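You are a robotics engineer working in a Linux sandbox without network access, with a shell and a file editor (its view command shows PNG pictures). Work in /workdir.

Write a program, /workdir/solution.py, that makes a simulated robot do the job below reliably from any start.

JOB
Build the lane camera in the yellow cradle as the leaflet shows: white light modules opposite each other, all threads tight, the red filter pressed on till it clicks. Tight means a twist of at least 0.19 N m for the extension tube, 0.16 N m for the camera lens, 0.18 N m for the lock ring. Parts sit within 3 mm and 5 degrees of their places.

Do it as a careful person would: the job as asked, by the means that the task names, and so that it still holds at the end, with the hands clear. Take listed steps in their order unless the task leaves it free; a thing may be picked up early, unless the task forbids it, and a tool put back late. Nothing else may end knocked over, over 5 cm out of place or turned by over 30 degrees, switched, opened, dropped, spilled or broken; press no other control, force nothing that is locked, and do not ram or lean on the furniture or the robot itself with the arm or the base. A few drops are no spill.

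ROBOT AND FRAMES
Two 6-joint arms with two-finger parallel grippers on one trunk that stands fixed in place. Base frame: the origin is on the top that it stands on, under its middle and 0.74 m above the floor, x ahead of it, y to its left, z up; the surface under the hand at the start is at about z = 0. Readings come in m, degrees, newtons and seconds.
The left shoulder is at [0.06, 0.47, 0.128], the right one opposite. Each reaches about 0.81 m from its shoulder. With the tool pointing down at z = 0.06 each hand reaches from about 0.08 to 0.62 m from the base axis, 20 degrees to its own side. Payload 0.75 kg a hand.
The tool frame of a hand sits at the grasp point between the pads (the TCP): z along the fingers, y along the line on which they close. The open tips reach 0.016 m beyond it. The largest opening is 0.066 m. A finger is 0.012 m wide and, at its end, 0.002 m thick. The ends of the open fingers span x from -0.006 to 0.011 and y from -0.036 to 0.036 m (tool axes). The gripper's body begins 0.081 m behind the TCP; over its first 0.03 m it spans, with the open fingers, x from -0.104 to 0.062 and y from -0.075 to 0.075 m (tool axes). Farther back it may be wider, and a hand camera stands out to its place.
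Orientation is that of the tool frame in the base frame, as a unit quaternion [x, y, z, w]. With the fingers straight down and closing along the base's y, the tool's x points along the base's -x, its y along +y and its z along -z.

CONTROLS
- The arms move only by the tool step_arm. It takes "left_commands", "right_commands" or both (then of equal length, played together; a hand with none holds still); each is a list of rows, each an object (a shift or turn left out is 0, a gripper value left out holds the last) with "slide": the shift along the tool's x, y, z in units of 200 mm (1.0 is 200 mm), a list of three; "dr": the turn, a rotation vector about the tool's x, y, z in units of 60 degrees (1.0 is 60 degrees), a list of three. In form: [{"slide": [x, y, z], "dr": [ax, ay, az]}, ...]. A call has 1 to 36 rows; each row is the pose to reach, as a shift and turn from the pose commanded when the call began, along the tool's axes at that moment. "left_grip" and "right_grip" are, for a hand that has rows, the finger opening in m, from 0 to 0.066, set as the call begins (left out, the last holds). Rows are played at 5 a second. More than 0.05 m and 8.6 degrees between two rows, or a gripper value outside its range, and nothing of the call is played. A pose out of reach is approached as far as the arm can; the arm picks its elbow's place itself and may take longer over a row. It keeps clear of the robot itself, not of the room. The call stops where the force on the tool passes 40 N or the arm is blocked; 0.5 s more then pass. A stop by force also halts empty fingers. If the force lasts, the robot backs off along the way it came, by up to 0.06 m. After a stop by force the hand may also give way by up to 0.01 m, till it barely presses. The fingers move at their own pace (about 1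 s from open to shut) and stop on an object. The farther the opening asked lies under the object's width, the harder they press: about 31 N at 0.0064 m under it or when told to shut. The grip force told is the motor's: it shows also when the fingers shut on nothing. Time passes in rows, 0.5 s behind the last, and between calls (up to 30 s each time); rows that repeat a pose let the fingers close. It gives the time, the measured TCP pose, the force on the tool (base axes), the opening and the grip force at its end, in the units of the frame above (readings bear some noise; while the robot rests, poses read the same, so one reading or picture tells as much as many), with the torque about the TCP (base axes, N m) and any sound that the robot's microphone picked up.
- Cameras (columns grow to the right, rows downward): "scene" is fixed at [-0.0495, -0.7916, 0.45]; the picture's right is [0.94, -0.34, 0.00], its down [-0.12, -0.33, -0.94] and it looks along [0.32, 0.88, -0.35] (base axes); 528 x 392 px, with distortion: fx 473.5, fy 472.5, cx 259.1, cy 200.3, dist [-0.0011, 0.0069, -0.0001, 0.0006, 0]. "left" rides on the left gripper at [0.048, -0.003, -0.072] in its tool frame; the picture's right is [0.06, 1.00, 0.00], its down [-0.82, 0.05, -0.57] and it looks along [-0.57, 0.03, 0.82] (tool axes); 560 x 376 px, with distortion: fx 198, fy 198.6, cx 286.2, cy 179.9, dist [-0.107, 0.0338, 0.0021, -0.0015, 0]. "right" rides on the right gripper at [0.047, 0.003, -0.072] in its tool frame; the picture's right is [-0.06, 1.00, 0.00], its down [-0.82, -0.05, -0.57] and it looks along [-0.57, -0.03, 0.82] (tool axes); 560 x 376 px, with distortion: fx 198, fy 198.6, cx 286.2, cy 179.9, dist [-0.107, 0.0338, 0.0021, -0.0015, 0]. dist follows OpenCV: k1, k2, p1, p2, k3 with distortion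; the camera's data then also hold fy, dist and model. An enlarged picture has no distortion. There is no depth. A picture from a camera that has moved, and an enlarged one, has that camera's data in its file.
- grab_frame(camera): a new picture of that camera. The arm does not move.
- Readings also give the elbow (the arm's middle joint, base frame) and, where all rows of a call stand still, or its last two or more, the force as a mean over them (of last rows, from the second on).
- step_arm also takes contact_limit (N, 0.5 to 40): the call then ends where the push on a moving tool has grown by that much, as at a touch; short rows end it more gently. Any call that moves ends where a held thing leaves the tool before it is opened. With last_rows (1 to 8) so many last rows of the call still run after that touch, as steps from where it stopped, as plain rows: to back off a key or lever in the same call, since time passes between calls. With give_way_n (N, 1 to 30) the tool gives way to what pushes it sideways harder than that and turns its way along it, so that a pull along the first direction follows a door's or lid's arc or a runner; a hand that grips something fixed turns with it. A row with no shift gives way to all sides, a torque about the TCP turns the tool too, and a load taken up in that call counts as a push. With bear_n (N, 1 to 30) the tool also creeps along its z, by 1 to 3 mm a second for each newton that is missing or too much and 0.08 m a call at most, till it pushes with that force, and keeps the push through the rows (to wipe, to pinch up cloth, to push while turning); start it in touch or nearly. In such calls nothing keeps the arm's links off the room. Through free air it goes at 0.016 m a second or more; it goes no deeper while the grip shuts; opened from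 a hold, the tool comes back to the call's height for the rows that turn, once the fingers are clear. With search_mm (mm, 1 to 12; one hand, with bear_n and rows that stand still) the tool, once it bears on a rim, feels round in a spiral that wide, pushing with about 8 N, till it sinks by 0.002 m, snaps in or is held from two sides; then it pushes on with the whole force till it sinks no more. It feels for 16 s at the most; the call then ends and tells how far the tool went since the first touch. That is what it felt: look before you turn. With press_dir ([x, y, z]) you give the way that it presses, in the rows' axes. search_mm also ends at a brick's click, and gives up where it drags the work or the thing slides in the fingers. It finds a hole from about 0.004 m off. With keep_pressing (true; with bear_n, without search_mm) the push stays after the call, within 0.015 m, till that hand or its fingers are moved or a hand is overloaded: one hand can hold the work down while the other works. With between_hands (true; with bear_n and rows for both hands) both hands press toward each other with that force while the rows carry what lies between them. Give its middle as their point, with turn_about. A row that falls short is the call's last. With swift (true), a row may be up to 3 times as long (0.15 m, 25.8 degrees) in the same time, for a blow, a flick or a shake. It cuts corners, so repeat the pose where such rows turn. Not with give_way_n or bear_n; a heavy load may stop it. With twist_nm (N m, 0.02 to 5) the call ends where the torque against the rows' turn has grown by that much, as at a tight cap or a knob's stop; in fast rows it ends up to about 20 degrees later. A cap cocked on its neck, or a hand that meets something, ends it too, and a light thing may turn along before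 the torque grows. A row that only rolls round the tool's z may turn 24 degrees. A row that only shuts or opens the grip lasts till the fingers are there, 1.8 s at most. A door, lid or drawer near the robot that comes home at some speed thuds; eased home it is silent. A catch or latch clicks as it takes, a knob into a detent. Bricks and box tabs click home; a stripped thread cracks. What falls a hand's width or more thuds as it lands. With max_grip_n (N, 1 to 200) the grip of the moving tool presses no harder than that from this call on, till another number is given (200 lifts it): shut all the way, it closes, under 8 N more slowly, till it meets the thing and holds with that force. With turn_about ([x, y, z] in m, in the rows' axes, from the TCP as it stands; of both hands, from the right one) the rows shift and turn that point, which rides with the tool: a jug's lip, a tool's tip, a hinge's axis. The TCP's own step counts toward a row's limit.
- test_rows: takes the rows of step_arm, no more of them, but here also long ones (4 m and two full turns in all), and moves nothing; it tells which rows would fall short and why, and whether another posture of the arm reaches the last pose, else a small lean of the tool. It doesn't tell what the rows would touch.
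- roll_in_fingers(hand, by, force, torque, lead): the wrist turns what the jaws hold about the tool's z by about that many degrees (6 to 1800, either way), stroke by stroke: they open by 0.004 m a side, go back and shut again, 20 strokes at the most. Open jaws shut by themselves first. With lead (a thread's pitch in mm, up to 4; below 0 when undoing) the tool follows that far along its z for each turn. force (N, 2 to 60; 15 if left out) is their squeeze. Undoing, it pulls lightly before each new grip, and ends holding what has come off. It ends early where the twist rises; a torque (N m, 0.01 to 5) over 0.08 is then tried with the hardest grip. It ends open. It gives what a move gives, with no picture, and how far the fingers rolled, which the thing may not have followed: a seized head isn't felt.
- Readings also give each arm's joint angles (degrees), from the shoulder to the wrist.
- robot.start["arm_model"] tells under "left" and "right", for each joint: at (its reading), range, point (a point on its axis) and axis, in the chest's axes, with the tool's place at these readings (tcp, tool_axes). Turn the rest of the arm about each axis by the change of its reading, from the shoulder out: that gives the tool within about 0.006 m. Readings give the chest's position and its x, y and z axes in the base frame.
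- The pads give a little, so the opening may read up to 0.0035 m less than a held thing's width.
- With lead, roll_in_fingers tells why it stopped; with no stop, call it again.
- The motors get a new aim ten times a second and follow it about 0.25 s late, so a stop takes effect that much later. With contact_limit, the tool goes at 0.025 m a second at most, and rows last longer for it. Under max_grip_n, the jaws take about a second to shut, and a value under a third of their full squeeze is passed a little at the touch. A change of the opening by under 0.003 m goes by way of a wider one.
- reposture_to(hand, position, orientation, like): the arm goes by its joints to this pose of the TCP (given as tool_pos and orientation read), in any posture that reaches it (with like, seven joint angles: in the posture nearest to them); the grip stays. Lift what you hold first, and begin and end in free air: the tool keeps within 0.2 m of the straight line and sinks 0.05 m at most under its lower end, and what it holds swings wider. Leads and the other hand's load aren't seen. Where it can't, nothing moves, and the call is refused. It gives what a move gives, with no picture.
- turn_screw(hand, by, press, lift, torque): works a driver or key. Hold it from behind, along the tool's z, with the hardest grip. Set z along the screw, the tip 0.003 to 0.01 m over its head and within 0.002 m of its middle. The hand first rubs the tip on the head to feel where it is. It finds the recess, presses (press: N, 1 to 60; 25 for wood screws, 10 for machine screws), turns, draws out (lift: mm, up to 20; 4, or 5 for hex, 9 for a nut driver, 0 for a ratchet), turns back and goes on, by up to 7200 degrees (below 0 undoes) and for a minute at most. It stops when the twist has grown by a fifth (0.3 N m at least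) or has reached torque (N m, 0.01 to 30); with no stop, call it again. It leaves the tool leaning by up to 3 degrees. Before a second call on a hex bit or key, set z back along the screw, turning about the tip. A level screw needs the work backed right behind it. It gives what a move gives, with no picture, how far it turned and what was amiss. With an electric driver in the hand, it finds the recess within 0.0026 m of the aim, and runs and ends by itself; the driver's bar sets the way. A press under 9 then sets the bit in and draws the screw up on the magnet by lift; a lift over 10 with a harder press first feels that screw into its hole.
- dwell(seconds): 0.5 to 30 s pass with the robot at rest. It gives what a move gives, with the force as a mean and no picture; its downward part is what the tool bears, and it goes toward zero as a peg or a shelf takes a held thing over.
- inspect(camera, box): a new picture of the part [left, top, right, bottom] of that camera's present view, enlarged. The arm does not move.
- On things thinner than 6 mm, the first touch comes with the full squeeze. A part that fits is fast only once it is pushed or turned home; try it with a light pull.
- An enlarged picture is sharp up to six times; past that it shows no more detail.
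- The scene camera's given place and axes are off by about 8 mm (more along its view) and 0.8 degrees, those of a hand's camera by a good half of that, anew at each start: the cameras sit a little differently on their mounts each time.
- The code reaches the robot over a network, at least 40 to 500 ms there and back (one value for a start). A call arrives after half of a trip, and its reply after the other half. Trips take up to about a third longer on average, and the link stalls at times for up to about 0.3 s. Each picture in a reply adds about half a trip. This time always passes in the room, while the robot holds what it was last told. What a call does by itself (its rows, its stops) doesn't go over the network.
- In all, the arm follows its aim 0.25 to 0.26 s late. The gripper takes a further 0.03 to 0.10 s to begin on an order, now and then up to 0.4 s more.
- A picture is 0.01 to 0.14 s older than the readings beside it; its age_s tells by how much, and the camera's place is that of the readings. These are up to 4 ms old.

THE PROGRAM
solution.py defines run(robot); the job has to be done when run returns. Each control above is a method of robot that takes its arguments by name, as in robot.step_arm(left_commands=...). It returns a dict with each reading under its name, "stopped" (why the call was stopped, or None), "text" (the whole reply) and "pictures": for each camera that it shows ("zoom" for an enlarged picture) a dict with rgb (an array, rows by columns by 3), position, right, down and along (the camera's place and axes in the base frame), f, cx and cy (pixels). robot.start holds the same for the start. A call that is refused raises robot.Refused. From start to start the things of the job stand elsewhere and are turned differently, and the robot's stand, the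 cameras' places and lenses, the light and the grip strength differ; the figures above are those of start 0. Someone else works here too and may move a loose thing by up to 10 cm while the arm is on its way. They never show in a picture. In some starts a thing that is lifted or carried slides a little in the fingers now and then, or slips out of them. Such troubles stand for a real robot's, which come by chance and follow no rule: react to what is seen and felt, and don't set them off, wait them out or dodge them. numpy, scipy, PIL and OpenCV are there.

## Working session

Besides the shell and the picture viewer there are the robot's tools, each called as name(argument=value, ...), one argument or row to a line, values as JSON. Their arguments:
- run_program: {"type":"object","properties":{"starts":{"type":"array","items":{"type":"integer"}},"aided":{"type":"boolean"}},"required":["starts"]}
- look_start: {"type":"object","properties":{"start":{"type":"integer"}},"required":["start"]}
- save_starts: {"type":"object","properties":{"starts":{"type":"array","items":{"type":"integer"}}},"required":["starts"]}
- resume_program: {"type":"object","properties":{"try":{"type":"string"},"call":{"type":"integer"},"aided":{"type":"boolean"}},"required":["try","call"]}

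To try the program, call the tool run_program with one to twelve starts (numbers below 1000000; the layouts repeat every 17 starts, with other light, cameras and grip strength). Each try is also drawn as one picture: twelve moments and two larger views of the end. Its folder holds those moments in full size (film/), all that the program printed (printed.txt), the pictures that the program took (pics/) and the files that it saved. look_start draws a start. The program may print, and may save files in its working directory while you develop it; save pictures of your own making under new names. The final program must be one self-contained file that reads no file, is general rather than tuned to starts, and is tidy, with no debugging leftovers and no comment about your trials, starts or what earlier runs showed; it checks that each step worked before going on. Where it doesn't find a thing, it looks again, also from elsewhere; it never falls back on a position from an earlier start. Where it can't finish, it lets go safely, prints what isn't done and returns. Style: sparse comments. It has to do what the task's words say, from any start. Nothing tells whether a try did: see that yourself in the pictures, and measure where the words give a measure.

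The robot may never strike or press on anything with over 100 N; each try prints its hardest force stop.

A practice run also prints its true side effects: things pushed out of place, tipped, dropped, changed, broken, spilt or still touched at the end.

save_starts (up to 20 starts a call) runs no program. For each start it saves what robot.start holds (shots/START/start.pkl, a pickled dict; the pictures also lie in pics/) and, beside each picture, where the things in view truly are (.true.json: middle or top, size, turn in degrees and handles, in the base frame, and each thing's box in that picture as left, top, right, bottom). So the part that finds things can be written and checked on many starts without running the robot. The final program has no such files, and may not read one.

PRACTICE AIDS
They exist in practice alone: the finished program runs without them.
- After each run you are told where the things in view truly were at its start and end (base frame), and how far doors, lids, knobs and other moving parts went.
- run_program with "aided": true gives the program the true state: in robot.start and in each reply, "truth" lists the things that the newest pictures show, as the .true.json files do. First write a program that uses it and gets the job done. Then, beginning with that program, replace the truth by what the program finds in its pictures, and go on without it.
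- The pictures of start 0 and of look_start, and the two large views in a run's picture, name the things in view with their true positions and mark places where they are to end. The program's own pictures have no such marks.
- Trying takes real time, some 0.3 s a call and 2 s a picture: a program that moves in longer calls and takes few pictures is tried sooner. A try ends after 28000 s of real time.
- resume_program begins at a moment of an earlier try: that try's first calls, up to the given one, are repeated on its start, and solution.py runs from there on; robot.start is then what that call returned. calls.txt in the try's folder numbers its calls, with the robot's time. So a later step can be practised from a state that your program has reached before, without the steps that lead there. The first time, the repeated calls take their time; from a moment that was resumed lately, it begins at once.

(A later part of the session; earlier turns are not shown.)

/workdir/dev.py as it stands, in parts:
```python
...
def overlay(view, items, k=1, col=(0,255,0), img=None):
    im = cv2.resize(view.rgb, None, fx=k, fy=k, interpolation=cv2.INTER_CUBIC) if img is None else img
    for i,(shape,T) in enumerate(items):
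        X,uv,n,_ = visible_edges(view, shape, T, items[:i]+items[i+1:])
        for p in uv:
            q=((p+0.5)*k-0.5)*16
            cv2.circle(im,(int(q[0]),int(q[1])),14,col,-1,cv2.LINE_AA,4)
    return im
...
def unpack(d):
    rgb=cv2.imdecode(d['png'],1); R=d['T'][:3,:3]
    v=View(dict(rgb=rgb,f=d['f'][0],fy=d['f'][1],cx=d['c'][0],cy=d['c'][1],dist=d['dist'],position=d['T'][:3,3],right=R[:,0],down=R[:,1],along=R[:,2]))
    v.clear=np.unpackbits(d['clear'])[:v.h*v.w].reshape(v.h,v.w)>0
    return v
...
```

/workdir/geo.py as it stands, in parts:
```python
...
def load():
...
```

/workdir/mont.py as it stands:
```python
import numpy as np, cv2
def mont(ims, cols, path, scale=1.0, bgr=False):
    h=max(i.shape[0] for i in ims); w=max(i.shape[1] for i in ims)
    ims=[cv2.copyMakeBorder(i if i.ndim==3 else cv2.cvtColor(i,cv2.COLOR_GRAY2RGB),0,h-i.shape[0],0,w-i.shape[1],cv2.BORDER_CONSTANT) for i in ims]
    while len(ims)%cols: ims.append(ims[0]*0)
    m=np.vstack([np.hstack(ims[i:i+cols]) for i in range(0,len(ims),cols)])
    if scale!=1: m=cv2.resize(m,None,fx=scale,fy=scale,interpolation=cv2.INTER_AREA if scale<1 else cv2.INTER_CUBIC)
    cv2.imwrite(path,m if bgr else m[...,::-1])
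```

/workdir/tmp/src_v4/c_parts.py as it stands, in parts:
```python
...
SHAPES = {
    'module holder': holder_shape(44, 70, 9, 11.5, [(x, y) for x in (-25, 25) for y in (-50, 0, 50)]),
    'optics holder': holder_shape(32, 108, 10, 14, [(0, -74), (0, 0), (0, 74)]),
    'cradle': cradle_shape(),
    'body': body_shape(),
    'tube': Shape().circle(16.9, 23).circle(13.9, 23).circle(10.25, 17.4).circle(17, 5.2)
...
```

run_program(
  starts=[17,19,20,21,23,24,28,29,47,31,32,33],
  aided=true,
)

```text
start 17: the program ran to its end; ended at 1204 s after 639 calls; force stops 0; side effects: none; picture: runs/019_start17/film.png
truly, at the start (base frame, m): camera body middle [0.483, 0.348, 0.026], turned 133.0 degrees; ring light housing middle [0.165, 0.059, 0.014], turned 48.0 degrees; white light module middle [0.241, -0.155, 0.011], turned 133.0 degrees; red light module middle [0.349, -0.285, 0.015], turned 12.0 degrees; red light module middle [0.495, -0.248, 0.011], turned -52.0 degrees; white light module middle [0.427, -0.252, 0.011], turned 177.0 degrees; red light module middle [0.145, -0.22, 0.011], turned 122.0 degrees; red light module middle [0.466, -0.293, 0.011], turned -37.0 degrees; window cover middle [0.364, -0.118, 0.008], turned -109.0 degrees; extension tube middle [0.276, 0.398, 0.012], turned -90.0 degrees; camera lens middle [0.414, 0.133, 0.044], turned 90.0 degrees; lock ring middle [0.139, 0.306, 0.007], turned -162.0 degrees; red filter middle [0.368, 0.388, 0.009], turned -73.0 degrees; optics holder middle [0.32, 0.28, 0.005], turned -90.0 degrees; leaflet middle [0.584, 0.04, 0.133], turned -91.0 degrees; module holder middle [0.3, -0.26, 0.005], turned -90.0 degrees
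truly, at the end (base frame, m): camera body middle [0.31, 0.03, 0.034], turned 0.0 degrees; ring light housing middle [0.31, 0.029, 0.118], turned 56.0 degrees; white light module middle [0.289, -0.002, 0.119], turned 129.0 degrees; red light module middle [0.349, 0.026, 0.119], turned 83.0 degrees; red light module middle [0.294, 0.064, 0.119], turned 19.0 degrees; white light module middle [0.332, 0.061, 0.119], turned -97.0 degrees; red light module middle [0.326, -0.005, 0.119], turned 163.0 degrees; red light module middle [0.272, 0.032, 0.119], turned -68.0 degrees; window cover middle [0.31, 0.029, 0.14], turned -35.0 degrees; extension tube middle [0.31, 0.03, 0.067], turned -129.0 degrees; camera lens middle [0.31, 0.03, 0.117], turned 95.0 degrees; lock ring middle [0.31, 0.03, 0.154], turned 179.0 degrees; red filter middle [0.31, 0.03, 0.165], turned -118.0 degrees; steel nest pin middle [0.246, -0.436, 0.041], turned -90.0 degrees; steel nest pin middle [0.3, -0.436, 0.041], turned -90.0 degrees; steel nest pin middle [0.3, -0.49, 0.041], turned -90.0 degrees
The camera is built.
cpu 186

start 19: the program ran to its end; ended at 1253 s after 679 calls; force stops 0; side effects: none; picture: runs/019_start19/film.png
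truly, at the start (base frame, m): camera body middle [0.201, 0.118, 0.026], turned 95.0 degrees; ring light housing middle [0.201, -0.062, 0.014], turned -91.0 degrees; white light module middle [0.572, -0.168, 0.011], turned 53.0 degrees; red light module middle [0.06, -0.067, 0.011], turned -35.0 degrees; red light module middle [0.469, -0.226, 0.011], turned -82.0 degrees; white light module middle [0.434, -0.141, 0.011], turned 124.0 degrees; red light module middle [0.189, -0.192, 0.011], turned 122.0 degrees; red light module middle [0.135, -0.25, 0.011], turned -17.0 degrees; window cover middle [0.399, -0.016, 0.008], turned -140.0 degrees; extension tube middle [0.251, 0.053, 0.013], turned -164.0 degrees; camera lens middle [0.38, 0.166, 0.044], turned -27.0 degrees; lock ring middle [0.274, 0.248, 0.007], turned -84.0 degrees; red filter middle [0.16, 0.329, 0.009], turned 22.0 degrees; module holder middle [0.3, -0.21, 0.005], turned -90.0 degrees; optics holder middle [0.32, 0.33, 0.005], turned -90.0 degrees; leaflet middle [0.59, 0.158, 0.133], turned -90.0 degrees
truly, at the end (base frame, m): camera body middle [0.31, 0.08, 0.034], turned 90.0 degrees; ring light housing middle [0.31, 0.081, 0.118], turned -78.0 degrees; white light module middle [0.302, 0.119, 0.119], turned 88.0 degrees; red light module middle [0.273, 0.093, 0.119], turned 3.0 degrees; red light module middle [0.338, 0.106, 0.119], turned -93.0 degrees; white light module middle [0.317, 0.043, 0.119], turned -178.0 degrees; red light module middle [0.281, 0.055, 0.119], turned 74.0 degrees; red light module middle [0.346, 0.069, 0.119], turned 38.0 degrees; window cover middle [0.31, 0.081, 0.14], turned -19.0 degrees; extension tube middle [0.31, 0.08, 0.067], turned 142.0 degrees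; camera lens middle [0.31, 0.08, 0.117], turned 5.0 degrees; lock ring middle [0.31, 0.08, 0.154], turned -125.0 degrees; red filter middle [0.31, 0.08, 0.165], turned -22.0 degrees; steel nest pin middle [0.246, -0.386, 0.041], turned -90.0 degrees; steel nest pin middle [0.3, -0.44, 0.041], turned -90.0 degrees; steel nest pin middle [0.3, -0.386, 0.041], turned -90.0 degrees
Trying again: the window cover needs another hold
The camera is built.
cpu 205

start 20: the program ran to its end; ended at 1128 s after 615 calls; force stops 0; side effects: none; picture: runs/019_start20/film.png
truly, at the start (base frame, m): camera body middle [0.258, 0.193, 0.026], turned 5.0 degrees; ring light housing middle [0.197, -0.05, 0.014], turned -92.0 degrees; white light module middle [0.132, -0.221, 0.011], turned 133.0 degrees; red light module middle [0.081, 0.056, 0.011], turned 91.0 degrees; red light module middle [0.403, -0.167, 0.011], turned 83.0 degrees; white light module middle [0.095, -0.09, 0.011], turned -47.0 degrees; red light module middle [0.12, 0.057, 0.011], turned 165.0 degrees; red light module middle [0.375, 0.089, 0.011], turned 147.0 degrees; window cover middle [0.335, -0.068, 0.008], turned -87.0 degrees; extension tube middle [0.148, 0.158, 0.012], turned -98.0 degrees; camera lens middle [0.242, 0.372, 0.024], turned -141.0 degrees; lock ring middle [0.078, 0.154, 0.007], turned 128.0 degrees; red filter middle [0.264, 0.262, 0.009], turned -169.0 degrees; steel nest pin middle [0.304, -0.494, 0.041], turned -90.0 degrees; brass datum pin middle [0.304, -0.386, 0.041], turned -90.0 degrees; steel nest pin middle [0.25, -0.494, 0.041], turned -90.0 degrees
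truly, at the end (base frame, m): camera body middle [0.26, 0.08, 0.034], turned -1.0 degrees; ring light housing middle [0.26, 0.08, 0.118], turned -78.0 degrees; white light module middle [0.252, 0.117, 0.119], turned 145.0 degrees; red light module middle [0.288, 0.105, 0.119], turned 75.0 degrees; red light module middle [0.231, 0.054, 0.119], turned 141.0 degrees; white light module middle [0.267, 0.042, 0.119], turned -50.0 degrees; red light module middle [0.223, 0.092, 0.119], turned -18.0 degrees; red light module middle [0.296, 0.068, 0.119], turned 173.0 degrees; window cover middle [0.26, 0.08, 0.14], turned -45.0 degrees; extension tube middle [0.26, 0.08, 0.067], turned -62.0 degrees; camera lens middle [0.26, 0.08, 0.117], turned -70.0 degrees; lock ring middle [0.26, 0.08, 0.154], turned 147.0 degrees; red filter middle [0.26, 0.08, 0.165], turned -169.0 degrees; steel nest pin middle [0.25, -0.44, 0.041], turned -90.0 degrees; steel nest pin middle [0.25, -0.386, 0.041], turned -90.0 degrees; steel nest pin middle [0.196, -0.386, 0.041], turned -90.0 degrees
The camera is built.
cpu 196

start 21: the program ran to its end; ended at 1301 s after 730 calls; force stops 1, the hardest at 45 N; side effects: none; picture: runs/019_start21/film.png
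truly, at the start (base frame, m): camera body middle [0.113, 0.184, 0.026], turned 17.0 degrees; ring light housing middle [0.166, -0.075, 0.014], turned -179.0 degrees; white light module middle [0.422, 0.136, 0.011], turned 81.0 degrees; red light module middle [0.427, -0.063, 0.011], turned -65.0 degrees; red light module middle [0.102, 0.109, 0.011], turned 169.0 degrees; white light module middle [0.385, 0.061, 0.011], turned 97.0 degrees; red light module middle [0.399, -0.294, 0.011], turned -141.0 degrees; red light module middle [0.145, -0.165, 0.011], turned 76.0 degrees; window cover middle [0.332, -0.081, 0.008], turned 99.0 degrees; extension tube middle [0.195, 0.107, 0.012], turned -101.0 degrees; camera lens middle [0.226, 0.038, 0.044], turned -82.0 degrees; lock ring middle [0.283, 0.43, 0.007], turned -13.0 degrees; red filter middle [0.566, 0.362, 0.009], turned -48.0 degrees; optics holder middle [0.32, 0.33, 0.005], turned -90.0 degrees; leaflet middle [0.573, 0.094, 0.133], turned -96.0 degrees; module holder middle [0.3, -0.21, 0.005], turned -90.0 degrees
truly, at the end (base frame, m): camera body middle [0.31, 0.08, 0.034], turned 0.0 degrees; ring light housing middle [0.31, 0.08, 0.118], turned -169.0 degrees; white light module middle [0.285, 0.109, 0.119], turned 77.0 degrees; red light module middle [0.348, 0.087, 0.119], turned 49.0 degrees; red light module middle [0.323, 0.116, 0.119], turned 151.0 degrees; white light module middle [0.335, 0.051, 0.119], turned 94.0 degrees; red light module middle [0.297, 0.044, 0.119], turned -128.0 degrees; red light module middle [0.272, 0.073, 0.119], turned 163.0 degrees; window cover middle [0.31, 0.08, 0.14], turned 177.0 degrees; extension tube middle [0.31, 0.08, 0.067], turned -81.0 degrees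; camera lens middle [0.31, 0.08, 0.117], turned -123.0 degrees; lock ring middle [0.31, 0.08, 0.154], turned -71.0 degrees; red filter middle [0.31, 0.08, 0.165], turned 177.0 degrees; steel nest pin middle [0.246, -0.386, 0.041], turned -90.0 degrees; steel nest pin middle [0.3, -0.44, 0.041], turned -90.0 degrees; steel nest pin middle [0.246, -0.494, 0.041], turned -90.0 degrees
Trying again: stopped in row 1 (left hand): the force on the tool passed its limit at 45 N (the readings are from after the stop); the commanded pose is now the measured one
The camera is built.
cpu 203

start 23: the program ran to its end; ended at 1160 s after 712 calls; force stops 0; side effects: none; picture: runs/019_start23/film.png
truly, at the start (base frame, m): camera body middle [0.215, 0.107, 0.026], turned -89.0 degrees; ring light housing middle [0.112, 0.171, 0.014], turned 6.0 degrees; white light module middle [0.11, 0.055, 0.011], turned -51.0 degrees; red light module middle [0.452, 0.024, 0.011], turned -88.0 degrees; red light module middle [0.122, -0.095, 0.011], turned -124.0 degrees; white light module middle [0.216, 0.167, 0.011], turned 137.0 degrees; red light module middle [0.268, 0.378, 0.011], turned 55.0 degrees; window cover middle [0.398, 0.122, 0.008], turned 94.0 degrees; extension tube middle [0.393, 0.459, 0.012], turned -108.0 degrees; camera lens middle [0.172, 0.284, 0.044], turned -97.0 degrees; lock ring middle [0.302, 0.173, 0.007], turned -91.0 degrees; red filter middle [0.239, 0.226, 0.009], turned 43.0 degrees; nest base middle [0.31, -0.5, 0.024], turned -90.0 degrees; leaflet middle [0.589, -0.5, 0.133], turned -90.0 degrees; steel nest pin middle [0.354, -0.294, 0.041], turned -90.0 degrees; steel nest pin middle [0.3, -0.294, 0.041],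 turned -90.0 degrees
truly, at the end (base frame, m): camera body middle [0.31, 0.28, 0.034], turned -1.0 degrees; ring light housing middle [0.31, 0.28, 0.118], turned 27.0 degrees; white light module middle [0.342, 0.259, 0.119], turned -69.0 degrees; red light module middle [0.344, 0.297, 0.119], turned -28.0 degrees; red light module middle [0.308, 0.241, 0.119], turned -127.0 degrees; white light module middle [0.278, 0.3, 0.119], turned -166.0 degrees; red light module middle [0.312, 0.318, 0.119], turned -68.0 degrees; red light module middle [0.275, 0.262, 0.119], turned 110.0 degrees; window cover middle [0.31, 0.28, 0.14], turned 101.0 degrees; extension tube middle [0.31, 0.28, 0.067], turned 137.0 degrees; camera lens middle [0.31, 0.28, 0.117], turned -67.0 degrees; lock ring middle [0.31, 0.28, 0.154], turned -108.0 degrees; red filter middle [0.31, 0.28, 0.165], turned 13.0 degrees; steel nest pin middle [0.246, -0.294, 0.041], turned -90.0 degrees; steel nest pin middle [0.3, -0.294, 0.041], turned -90.0 degrees; nest base middle [0.31, -0.5, 0.024], turned -90.0 degrees
The camera is built.
cpu 192

start 24: the program ran to its end; ended at 1084 s after 658 calls; force stops 0; side effects: none; picture: runs/019_start24/film.png
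truly, at the start (base frame, m): camera body middle [0.277, 0.133, 0.026], turned 127.0 degrees; ring light housing middle [0.195, -0.165, 0.014], turned 6.0 degrees; white light module middle [0.187, 0.016, 0.011], turned -14.0 degrees; red light module middle [0.465, -0.166, 0.011], turned 103.0 degrees; red light module middle [0.086, -0.342, 0.011], turned 108.0 degrees; white light module middle [0.191, -0.031, 0.011], turned 134.0 degrees; red light module middle [0.075, -0.29, 0.011], turned -32.0 degrees; red light module middle [0.167, -0.315, 0.011], turned 158.0 degrees; window cover middle [0.356, -0.154, 0.008], turned 51.0 degrees; extension tube middle [0.382, 0.127, 0.012], turned 62.0 degrees; camera lens middle [0.357, 0.32, 0.044], turned 142.0 degrees; lock ring middle [0.122, -0.045, 0.007], turned -68.0 degrees; red filter middle [0.395, -0.015, 0.009], turned 76.0 degrees; optics holder middle [0.32, 0.23, 0.005], turned -90.0 degrees; module holder middle [0.3, -0.31, 0.005], turned -90.0 degrees; leaflet middle [0.596, -0.015, 0.133], turned -89.0 degrees
truly, at the end (base frame, m): camera body middle [0.31, -0.02, 0.034], turned 90.0 degrees; ring light housing middle [0.31, -0.02, 0.118], turned 7.0 degrees; white light module middle [0.295, -0.055, 0.119], turned -66.0 degrees; red light module middle [0.287, 0.011, 0.119], turned 80.0 degrees; red light module middle [0.349, -0.015, 0.119], turned 54.0 degrees; white light module middle [0.325, 0.015, 0.119], turned 157.0 degrees; red light module middle [0.333, -0.05, 0.119], turned 50.0 degrees; red light module middle [0.272, -0.024, 0.119], turned 77.0 degrees; window cover middle [0.31, -0.02, 0.14], turned 140.0 degrees; extension tube middle [0.31, -0.02, 0.067], turned 54.0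 degrees; camera lens middle [0.31, -0.02, 0.117], turned 57.0 degrees; lock ring middle [0.31, -0.02, 0.154], turned -141.0 degrees; red filter middle [0.31, -0.02, 0.165], turned 121.0 degrees; steel nest pin middle [0.246, -0.486, 0.041], turned -90.0 degrees; steel nest pin middle [0.3, -0.486, 0.041], turned -90.0 degrees; brass datum pin middle [0.354, -0.486, 0.041], turned -90.0 degrees
The camera is built.
cpu 190

start 28: the program ran to its end; ended at 1375 s after 720 calls; force stops 0; side effects: none; picture: runs/019_start28/film.png
truly, at the start (base frame, m): camera body middle [0.427, 0.33, 0.026], turned -176.0 degrees; ring light housing middle [0.143, -0.052, 0.014], turned -33.0 degrees; white light module middle [0.379, -0.015, 0.011], turned -163.0 degrees; red light module middle [0.126, -0.221, 0.011], turned -84.0 degrees; red light module middle [0.351, -0.386, 0.011], turned 135.0 degrees; white light module middle [0.405, 0.058, 0.011], turned -174.0 degrees; red light module middle [0.453, -0.324, 0.011], turned 21.0 degrees; red light module middle [0.072, -0.163, 0.011], turned 98.0 degrees; window cover middle [0.39, -0.176, 0.008], turned -162.0 degrees; extension tube middle [0.295, 0.125, 0.012], turned 138.0 degrees; camera lens middle [0.105, 0.112, 0.044], turned 127.0 degrees; lock ring middle [0.35, 0.35, 0.007], turned -73.0 degrees; red filter middle [0.508, 0.23, 0.009], turned -64.0 degrees; optics holder middle [0.32, 0.23, 0.005], turned -90.0 degrees; leaflet middle [0.591, -0.03, 0.133], turned -88.0 degrees; module holder middle [0.3, -0.31, 0.005], turned -90.0 degrees
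truly, at the end (base frame, m): camera body middle [0.31, -0.02, 0.034], turned 179.0 degrees; ring light housing middle [0.31, -0.02, 0.118], turned -54.0 degrees; white light module middle [0.295, -0.055, 0.119], turned -60.0 degrees; red light module middle [0.272, -0.024, 0.119], turned -153.0 degrees; red light module middle [0.349, -0.016, 0.119], turned 95.0 degrees; white light module middle [0.326, 0.015, 0.119], turned 76.0 degrees; red light module middle [0.288, 0.012, 0.119], turned 146.0 degrees; red light module middle [0.333, -0.051, 0.119], turned 136.0 degrees; window cover middle [0.31, -0.019, 0.14], turned -158.0 degrees; extension tube middle [0.31, -0.02, 0.067], turned 142.0 degrees; camera lens middle [0.31, -0.02, 0.117], turned 80.0 degrees; lock ring middle [0.31, -0.02, 0.154], turned -155.0 degrees; red filter middle [0.31, -0.02, 0.165], turned -124.0 degrees; steel nest pin middle [0.246, -0.486, 0.041], turned -90.0 degrees; steel nest pin middle [0.3, -0.486, 0.041], turned -90.0 degrees; brass datum pin middle [0.354, -0.486, 0.041], turned -90.0 degrees
Trying again: the ring light housing has shifted in the fingers
Trying again: the ring light housing has slipped in the fingers
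The camera is built.
cpu 197

start 29: the program ran to its end; ended at 1484 s after 759 calls; force stops 0; side effects: none; picture: runs/019_start29/film.png
truly, at the start (base frame, m): camera body middle [0.161, 0.093, 0.026], turned 1.0 degrees; ring light housing middle [0.14, -0.034, 0.014], turned 122.0 degrees; white light module middle [0.491, -0.307, 0.011], turned -44.0 degrees; red light module middle [0.276, -0.174, 0.011], turned -154.0 degrees; red light module middle [0.429, -0.209, 0.011], turned -29.0 degrees; white light module middle [0.437, -0.372, 0.011], turned -60.0 degrees; red light module middle [0.291, -0.111, 0.011], turned 56.0 degrees; red light module middle [0.203, -0.198, 0.011], turned 67.0 degrees; window cover middle [0.391, -0.098, 0.008], turned 91.0 degrees; extension tube middle [0.076, 0.128, 0.012], turned 91.0 degrees; camera lens middle [0.367, 0.154, 0.044], turned -55.0 degrees; lock ring middle [0.304, 0.402, 0.007], turned 85.0 degrees; red filter middle [0.28, -0.064, 0.009], turned -6.0 degrees; module holder middle [0.3, -0.26, 0.005], turned -90.0 degrees; leaflet middle [0.589, 0.058, 0.133], turned -93.0 degrees; optics holder middle [0.32, 0.28, 0.005], turned -90.0 degrees
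truly, at the end (base frame, m): camera body middle [0.31, 0.03, 0.034], turned 0.0 degrees; ring light housing middle [0.309, 0.031, 0.118], turned 116.0 degrees; white light module middle [0.288, -0.001, 0.119], turned -2.0 degrees; red light module middle [0.271, 0.033, 0.119], turned 144.0 degrees; red light module middle [0.293, 0.065, 0.119], turned 82.0 degrees; white light module middle [0.331, 0.062, 0.119], turned 11.0 degrees; red light module middle [0.348, 0.027, 0.119], turned 152.0 degrees; red light module middle [0.326, -0.004, 0.119], turned 124.0 degrees; window cover middle [0.31, 0.03, 0.14], turned 112.0 degrees; extension tube middle [0.31, 0.03, 0.067], turned 112.0 degrees; camera lens middle [0.31, 0.03, 0.117], turned -72.0 degrees; lock ring middle [0.31, 0.03, 0.154], turned -70.0 degrees; red filter middle [0.31, 0.03, 0.165], turned 41.0 degrees; steel nest pin middle [0.246, -0.436, 0.041], turned -90.0 degrees; steel nest pin middle [0.3, -0.436, 0.041], turned -90.0 degrees; steel nest pin middle [0.3, -0.49, 0.041], turned -90.0 degrees
Trying again: the red light module does not go in
Trying again: stopped in row 1 (right hand): the held thing left the tool; the commanded pose is now the measured one
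Trying again: out of reach
Trying again: the red light module is not where it was
The camera is built.
cpu 224

start 47: the program ran to its end; ended at 810 s after 415 calls; force stops 0; side effects: none; picture: runs/019_start47/film.png
truly, at the start (base frame, m): camera body middle [0.101, -0.139, 0.026], turned 82.0 degrees; ring light housing middle [0.134, -0.029, 0.014], turned 174.0 degrees; white light module middle [0.359, -0.352, 0.011], turned -57.0 degrees; red light module middle [0.387, -0.299, 0.011], turned 98.0 degrees; red light module middle [0.028, -0.173, 0.011], turned 8.0 degrees; white light module middle [0.21, -0.155, 0.011], turned -110.0 degrees; red light module middle [0.154, -0.248, 0.011], turned 64.0 degrees; red light module middle [0.21, -0.196, 0.011], turned -104.0 degrees; window cover middle [0.357, -0.176, 0.008], turned 105.0 degrees; extension tube middle [0.257, 0.349, 0.012], turned 32.0 degrees; camera lens middle [0.385, 0.135, 0.044], turned 99.0 degrees; lock ring middle [0.364, 0.043, 0.007], turned -30.0 degrees; red filter middle [0.265, 0.124, 0.009], turned -118.0 degrees; optics holder middle [0.27, 0.23, 0.005], turned -90.0 degrees; leaflet middle [0.55, -0.035, 0.133], turned -90.0 degrees; module holder middle [0.25, -0.31, 0.005], turned -90.0 degrees
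truly, at the end (base frame, m): camera body middle [0.26, -0.02, 0.034], turned 90.0 degrees; ring light housing middle [0.261, -0.019, 0.118], turned 135.0 degrees; white light module middle [0.251, -0.056, 0.119], turned 0.0 degrees; red light module middle [0.224, -0.029, 0.119], turned 50.0 degrees; red light module middle [0.028, -0.173, 0.011], turned 8.0 degrees; white light module middle [0.271, 0.018, 0.119], turned -156.0 degrees; red light module middle [0.233, 0.008, 0.119], turned 139.0 degrees; red light module middle [0.298, -0.009, 0.119], turned -119.0 degrees; window cover middle [0.357, -0.176, 0.008], turned 105.0 degrees; extension tube middle [0.26, -0.02, 0.067], turned 23.0 degrees; camera lens middle [0.26, -0.019, 0.117], turned 90.0 degrees; lock ring middle [0.364, 0.043, 0.007], turned -30.0 degrees; red filter middle [0.265, 0.124, 0.009], turned -118.0 degrees; steel nest pin middle [0.25, -0.486, 0.041], turned -90.0 degrees; steel nest pin middle [0.196, -0.486, 0.041], turned -90.0 degrees; brass datum pin middle [0.304, -0.486, 0.041], turned -90.0 degrees
Trying again: the ring light housing is not where it was
Trying again: the red light module needs another hold
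Giving up: there is no room to stand the red light module up. Not fitted: red light module, window cover, lock ring, red filter
cpu 150

start 31: the program ran to its end; ended at 1349 s after 722 calls; force stops 0; side effects: none; picture: runs/019_start31/film.png
truly, at the start (base frame, m): camera body middle [0.111, 0.001, 0.026], turned 35.0 degrees; ring light housing middle [0.229, -0.152, 0.014], turned -100.0 degrees; white light module middle [0.248, 0.001, 0.011], turned -89.0 degrees; red light module middle [0.394, -0.393, 0.011], turned -146.0 degrees; red light module middle [0.419, 0.078, 0.011], turned 78.0 degrees; white light module middle [0.202, 0.071, 0.011], turned 105.0 degrees; red light module middle [0.081, -0.269, 0.011], turned 175.0 degrees; red light module middle [0.324, -0.417, 0.011], turned -62.0 degrees; window cover middle [0.37, -0.174, 0.008], turned 97.0 degrees; extension tube middle [0.109, 0.161, 0.012], turned -53.0 degrees; camera lens middle [0.495, 0.226, 0.02], turned -117.0 degrees; lock ring middle [0.277, 0.092, 0.007], turned -162.0 degrees; red filter middle [0.59, 0.19, 0.009], turned 8.0 degrees; module holder middle [0.3, -0.31, 0.005], turned -90.0 degrees; optics holder middle [0.283, 0.229, 0.005], turned -58.0 degrees; leaflet middle [0.561, -0.102, 0.133], turned -90.0 degrees
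truly, at the end (base frame, m): camera body middle [0.31, -0.02, 0.034], turned 90.0 degrees; ring light housing middle [0.31, -0.02, 0.118], turned -110.0 degrees; white light module middle [0.297, -0.056, 0.119], turned -18.0 degrees; red light module middle [0.335, -0.05, 0.119], turned -29.0 degrees; red light module middle [0.286, 0.009, 0.119], turned -149.0 degrees; white light module middle [0.323, 0.015, 0.119], turned 85.0 degrees; red light module middle [0.273, -0.027, 0.119], turned 98.0 degrees; red light module middle [0.349, -0.014, 0.119], turned -94.0 degrees; window cover middle [0.31, -0.02, 0.14], turned -42.0 degrees; extension tube middle [0.31, -0.02, 0.067], turned -30.0 degrees; camera lens middle [0.31, -0.02, 0.117], turned 123.0 degrees; lock ring middle [0.31, -0.02, 0.154], turned 113.0 degrees; red filter middle [0.31, -0.02, 0.165], turned -67.0 degrees; steel nest pin middle [0.246, -0.486, 0.041], turned -90.0 degrees; steel nest pin middle [0.3, -0.486, 0.041], turned -90.0 degrees; brass datum pin middle [0.354, -0.486, 0.041], turned -90.0 degrees
Trying again: the red light module sits askew
The camera is built.
cpu 212

start 32: the program ran to its end; ended at 276 s after 153 calls; force stops 0; side effects: none; picture: runs/019_start32/film.png
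truly, at the start (base frame, m): camera body middle [0.2, -0.033, 0.026], turned 72.0 degrees; ring light housing middle [0.146, -0.152, 0.014], turned 10.0 degrees; white light module middle [0.121, -0.282, 0.011], turned 42.0 degrees; red light module middle [0.201, 0.046, 0.011], turned -79.0 degrees; red light module middle [0.196, -0.327, 0.011], turned -31.0 degrees; white light module middle [0.497, -0.212, 0.011], turned -88.0 degrees; red light module middle [0.24, -0.129, 0.011], turned 74.0 degrees; red light module middle [0.422, -0.397, 0.011], turned 17.0 degrees; window cover middle [0.387, -0.108, 0.008], turned -64.0 degrees; extension tube middle [0.112, 0.197, 0.012], turned 60.0 degrees; camera lens middle [0.437, 0.197, 0.02], turned -116.0 degrees; lock ring middle [0.286, 0.171, 0.007], turned -122.0 degrees; red filter middle [0.37, 0.196, 0.009], turned 61.0 degrees; optics holder middle [0.334, 0.316, 0.005], turned -79.0 degrees; module holder middle [0.3, -0.26, 0.005], turned -90.0 degrees; leaflet middle [0.585, 0.066, 0.133], turned -87.0 degrees
truly, at the end (base frame, m): camera body middle [0.31, 0.03, 0.034], turned 90.0 degrees; ring light housing middle [0.146, -0.152, 0.014], turned 10.0 degrees; white light module middle [0.121, -0.282, 0.011], turned 42.0 degrees; red light module middle [0.201, 0.046, 0.011], turned -79.0 degrees; red light module middle [0.196, -0.327, 0.011], turned -31.0 degrees; white light module middle [0.497, -0.212, 0.011], turned -88.0 degrees; red light module middle [0.24, -0.129, 0.011], turned 74.0 degrees; red light module middle [0.422, -0.397, 0.011], turned 17.0 degrees; window cover middle [0.387, -0.108, 0.008], turned -64.0 degrees; extension tube middle [0.31, 0.03, 0.067], turned 80.0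 degrees; camera lens middle [0.437, 0.197, 0.02], turned -116.0 degrees; lock ring middle [0.286, 0.171, 0.007], turned -122.0 degrees; red filter middle [0.37, 0.196, 0.009], turned 61.0 degrees; steel nest pin middle [0.246, -0.436, 0.041], turned -90.0 degrees; steel nest pin middle [0.3, -0.436, 0.041], turned -90.0 degrees; steel nest pin middle [0.3, -0.49, 0.041], turned -90.0 degrees
Giving up: there is no room to stand the camera lens up. Not fitted: camera lens, ring light housing, white light module, white light module, red light module, red light module, red light module, red light module, window cover, lock ring, red filter
cpu 55

start 33: the program ran to its end; ended at 1190 s after 706 calls; force stops 0; side effects: none; picture: runs/019_start33/film.png
truly, at the start (base frame, m): camera body middle [0.14, -0.074, 0.026], turned -173.0 degrees; ring light housing middle [0.255, -0.118, 0.014], turned -93.0 degrees; white light module middle [0.42, -0.371, 0.011], turned 54.0 degrees; red light module middle [0.268, -0.364, 0.011], turned 70.0 degrees; red light module middle [0.444, -0.209, 0.011], turned 3.0 degrees; white light module middle [0.097, -0.238, 0.011], turned -112.0 degrees; red light module middle [0.15, -0.143, 0.011], turned -94.0 degrees; red light module middle [0.502, -0.215, 0.011], turned 91.0 degrees; window cover middle [0.391, -0.099, 0.008], turned -102.0 degrees; extension tube middle [0.189, 0.041, 0.012], turned 107.0 degrees; camera lens middle [0.45, 0.313, 0.019], turned 102.0 degrees; lock ring middle [0.417, 0.027, 0.007], turned -84.0 degrees; red filter middle [0.233, 0.199, 0.009], turned 138.0 degrees; module holder middle [0.3, -0.26, 0.005], turned -90.0 degrees; leaflet middle [0.58, 0.093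, 0.133], turned -90.0 degrees; brass datum pin middle [0.354, -0.436, 0.041], turned -90.0 degrees
truly, at the end (base frame, m): camera body middle [0.31, 0.03, 0.034], turned 180.0 degrees; ring light housing middle [0.31, 0.029, 0.118], turned -66.0 degrees; white light module middle [0.332, 0.06, 0.119], turned -56.0 degrees; red light module middle [0.294, 0.064, 0.119], turned -72.0 degrees; white light module middle [0.288, -0.002, 0.119], turned -132.0 degrees; red light module middle [0.272, 0.033, 0.119], turned 154.0 degrees; red light module middle [0.348, 0.025, 0.119], turned -140.0 degrees; window cover middle [0.31, 0.029, 0.14], turned -89.0 degrees; extension tube middle [0.31, 0.03, 0.067], turned 127.0 degrees; camera lens middle [0.31, 0.03, 0.117], turned -133.0 degrees; lock ring middle [0.31, 0.03, 0.154], turned -113.0 degrees; red filter middle [0.31, 0.03, 0.165], turned 108.0 degrees; steel nest pin middle [0.246, -0.436, 0.041], turned -90.0 degrees; steel nest pin middle [0.3, -0.436, 0.041], turned -90.0 degrees; steel nest pin middle [0.3, -0.49, 0.041], turned -90.0 degrees; brass datum pin middle [0.354, -0.436, 0.041], turned -90.0 degrees
Trying again: the red light module is not where it was
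The camera is built.
cpu 208
```

```bash
cd /workdir; grep -n "!!!!" runs/019*/log.txt | cut -c1-200; echo; grep -h TURNED runs/019*/log.txt | awk '{printf "%d ", $2}'; echo; grep -c "snap" runs/019*/log.txt; grep -h "fingers" runs/019*/log.txt | grep -v True | head; grep -h "thud\|crack" runs/019*/log.txt | cut -c1-200
```

```text
runs/019_start19/log.txt:461:!!!! pick Retry('the window cover needs another hold')
runs/019_start21/log.txt:139:!!!! screw Retry('stopped in row 1 (left hand): the force on the tool passed its limit at 45 N (the readings are from after the stop); the commanded pose is now the measur
runs/019_start28/log.txt:214:!!!! pick Retry('the ring light housing has shifted in the fingers')
runs/019_start28/log.txt:221:!!!! set_down Retry('the ring light housing has slipped in the fingers')
runs/019_start29/log.txt:392:!!!! insert Retry('the red light module does not go in')
runs/019_start29/log.txt:471:!!!! set_down Retry('stopped in row 1 (right hand): the held thing left the tool; the commanded pose is now the measured one')
runs/019_start29/log.txt:474:!!!! pick Retry('out of reach')
runs/019_start29/log.txt:480:!!!! pick Retry('the red light module is not where it was')
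runs/019_start31/log.txt:383:!!!! check_seat Retry('the red light module sits askew')
runs/019_start32/log.txt:114:!!!! lay_ready Impossible('there is no room to stand the camera lens up')
runs/019_start33/log.txt:334:!!!! pick Retry('the red light module is not where it was')
runs/019_start47/log.txt:176:!!!! pick Retry('the ring light housing is not where it was')
runs/019_start47/log.txt:355:!!!! pick Retry('the red light module needs another hold')
runs/019_start47/log.txt:359:!!!! lay_ready Impossible('there is no room to stand the red light module up')
runs/019_start47/log.txt:363:!!!! lay_ready Impossible('there is no room to stand the red light module up')

1076 1076 1154 1076 1074 1099 1080 1075 1096 1117 1076 1402 1076 1076 1113 1074 1079 1090 1083 1077 1098 1077 1075 1163 1072 1075 1301 1073 1077 1075 1086 1076 1075 
runs/019_start17/log.txt:1
runs/019_start19/log.txt:1
runs/019_start20/log.txt:1
runs/019_start21/log.txt:1
runs/019_start23/log.txt:1
runs/019_start24/log.txt:1
runs/019_start28/log.txt:1
runs/019_start29/log.txt:1
runs/019_start31/log.txt:1
runs/019_start32/log.txt:0
runs/019_start33/log.txt:1
runs/019_start47/log.txt:0
!!!! pick Retry('the ring light housing has shifted in the fingers')
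!!!! set_down Retry('the ring light housing has slipped in the fingers')
```

```bash
cd /workdir; grep -n "needs another hold" -B12 -A12 runs/019_start47/log.txt | cut -c1-200; grep "^   id" runs/019_start47/log.txt | cut -c1-100; echo ------; tail -8 runs/019_start32/log.txt | cut -c1-200;  grep "^   id" runs/019_start32/log.txt | cut -c1-100
```

```text
343-    c407 t=784 {'contact_limit': 5} F=[-0.1, 0.1, 3.3] Tz=0.0 w=0.0184 g=26.8 j6=-62.1 stopped in row 16 (right hand): the force on the tool changed by as mu 
344-    misfit [ 0.8 -0.1  1.3]
345-  look 135 r red 0.91 [-0.5  0.   0.7  0.1 -0.2]; housing 0.93 [ 0. -0.  0. -0. -0.]; lens 0.67  TRUE [0.233, 0.008] z0.108 yaw139 tilt1
346-    misfit [ 0.7 -0.6  1.6]
347-t=788 c410 CHECK_SEAT right red[234.1   7.4 108.7] 2
348-  look 136 r red 0.89 [ 0.6  0.3  0.1 -0.2  0.1]; housing 0.92 [ 0.1 -0.1  0.  -0.   0. ]; lens 0.69  TRUE [0.233, 0.008] z0.108 yaw139 tilt0
349-    misfit [0.6 0.1 0.2]
350-t=788 c411 FIT_PART red
351-t=788 c411 RELOCATE red[  36.3 -175.9    9.8] 
352-t=788 c411 LAY_READY red[  36.3 -175.9    9.8] 
353-t=788 c411 PICK red[  36.3 -175.9    9.8] right cost0.4 yaw156 pitch0
354-  look 137 r red 0.50 [-0.2  0.4 -3.  -1.7 -3.5]  TRUE [0.028, -0.173] z0.0 yaw8 tilt0
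355:!!!! pick Retry('the red light module needs another hold')
356-t=801 c414 FIT_PART red
357-t=801 c414 RELOCATE red[  36.1 -175.4    6.8] 
358-t=801 c414 LAY_READY red[  36.1 -175.4    6.8] 
359-!!!! lay_ready Impossible('there is no room to stand the red light module up')
360-t=801 c414 FIT_PART red
361-t=801 c414 RELOCATE red[  36.1 -175.4    6.8] 
362-t=801 c414 LAY_READY red[  36.1 -175.4    6.8] 
363-!!!! lay_ready Impossible('there is no room to stand the red light module up')
364-t=801 c414 FINISH
   id 2 at [ 263.1 -288.9] 174: module holder 0.78 up=1.0
   id 2 at [ 263.1 -288.9] 174: white 0.32 up=1.0
   id 3 at [260.  -10.8] 161: cradle 0.94 up=1.0
   id 4 at [136.7 -26. ] 161: housing 0.69 up=1.0
   id 5 at [ 365.  -169.7] 147: cover 0.80 up=1.0
   id 6 at [402.9 144.9] 100: lens 0.59 up=1.0
   id 7 at [ 215.6 -179.6] 79: red 0.84 up=1.0
   id 7 at [ 215.6 -179.6] 79: white 0.77 up=1.0
   id 8 at [361.9  47.4] 69: ring 0.74 up=1.0
   id 9 at [ 398.4 -295.8] 56: red 0.73 up=1.0
   id 10 at [ 371.5 -352.6] 56: white 0.71 up=1.0
   id 11 at [ 160.2 -251.6] 50: red 0.78 up=1.0
   id 12 at [264.2 127.2] 46: filter 0.82 up=1.0
   id 14 at [658.7 190. ] 104: housing 0.03 up=1.0
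   id 16 at [278.3 234.4] 235: optics holder 0.90 up=1.0
   id 16 at [278.3 234.4] 235: tube 0.47 up=1.0
   id 17 at [ 100.6 -159.6] 124: body 0.82 up=1.0
   id 18 at [644.  212.3] 99: white 0.10 up=1.0
   id 19 at [258.6 351.5] 54: tube 0.76 up=1.0
   id 20 at [644.9 282.9] 31: white 0.00 up=-0.0
   id 21 at [643.7 361.8] 30: white 0.01 up=-0.1
   id 22 at [644.  392.6] 29: white 0.01 up=-0.1
   id 24 at [  34.6 -175.4] 63: red 0.65 up=-0.0
   id 73 at [ 94.9 -91. ] 151: housing 0.69 up=1.0
------
t=272 c151 CHECK_SEAT left tube[309.9  29.3  58.1] 
  look 50 l tube 0.83 [-0.1  0.4 -0.3 -0.3 -0.1]; body 0.91 [-0.2  0.2  0.  -0.   0. ]; cradle 0.89  TRUE [0.31, 0.03] z0.055 yaw80 tilt0
    misfit [ 0.2 -0.3  0.3]
t=272 c152 FIT_PART lens
t=272 c152 RELOCATE lens[423.6 236.3  25. ] 
t=272 c152 LAY_READY lens[423.6 236.3  25. ] 
!!!! lay_ready Impossible('there is no room to stand the camera lens up')
t=272 c152 FINISH
   id 2 at [ 320.4 -235.5] 173: module holder 0.80 up=1.0
   id 2 at [ 320.4 -235.5] 173: white 0.38 up=1.0
   id 3 at [308.2  35.3] 159: cradle 0.85 up=1.0
   id 4 at [ 379.1 -106.4] 142: cover 0.86 up=1.0
   id 5 at [199.8 -44.8] 97: body 0.87 up=1.0
   id 6 at [447.9 171.6] 61: tube 0.26 up=-0.0
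   id 7 at [ 434.7 -399.5] 63: red 0.70 up=1.0
   id 8 at [ 204.  -331.9] 54: red 0.76 up=1.0
   id 9 at [ 243.8 -131.2] 45: red 0.91 up=1.0
   id 10 at [ 123.3 -295.6] 43: white 0.83 up=1.0
   id 11 at [198.5  44.3] 35: red 0.90 up=1.0
   id 12 at [ 509.5 -221.9] 25: white 0.81 up=1.0
   id 15 at [ 153.4 -151.3] 165: housing 0.74 up=1.0
   id 16 at [443.  193.4] 103: lens 0.70 up=-0.1
   id 17 at [287.6 172.7] 69: ring 0.67 up=1.0
   id 18 at [107.7 197.6] 62: tube 0.90 up=1.0
   id 19 at [369.6 198.2] 44: filter 0.83 up=1.0
```

```bash
cd /workdir; cat > tmp/v1.py <<'E'
exec(open('dev.py').read())
def ids(d): return {l['n']:l for l in pickle.load(open(f'runs/{d}/data.pkl','rb'))[1] if l['what']=='id'}
l=ids('019_start47')[24]; v=unpack(l['view']); a=overlay(v,[(SHAPES['red'],l['r'][3])])
l=ids('019_start32')[16]; v=unpack(l['view']); c=overlay(v,[(SHAPES['lens'],l['r'][3])])
rd=lambda f: cv2.imread(f)[...,::-1]
m=rd('runs/019_start32/map.png')
mont([a,rd('runs/019_start47/v137.jpg'),c,rd('runs/019_start32/v013.jpg'),rd('runs/019_start32/v014.jpg'),cv2.resize(m,(560,296))],3,'tmp/a.png')
E
python3 tmp/v1.py
```

```text
Traceback (most recent call last):
  File "/workdir/tmp/v1.py", line 4, in <module>
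    l=ids('019_start32')[16]; v=unpack(l['view']); c=overlay(v,[(SHAPES['lens'],l['r'][3])])
                                                     ~~~~~~~^^^^^^^^^^^^^^^^^^^^^^^^^^^^^^^^
  File "<string>", line 9, in overlay
  File "/workdir/src/a_vision.py", line 224, in visible_edges
    local = apply(inv(T), eye)
                  ~~~^^^
  File "/workdir/src/a_vision.py", line 55, in inv
    return frame(-T[:3, :3].T @ T[:3, 3], T[:3, :3].T)
                  ~^^^^^^^^
TypeError: 'NoneType' object is not subscriptable
```

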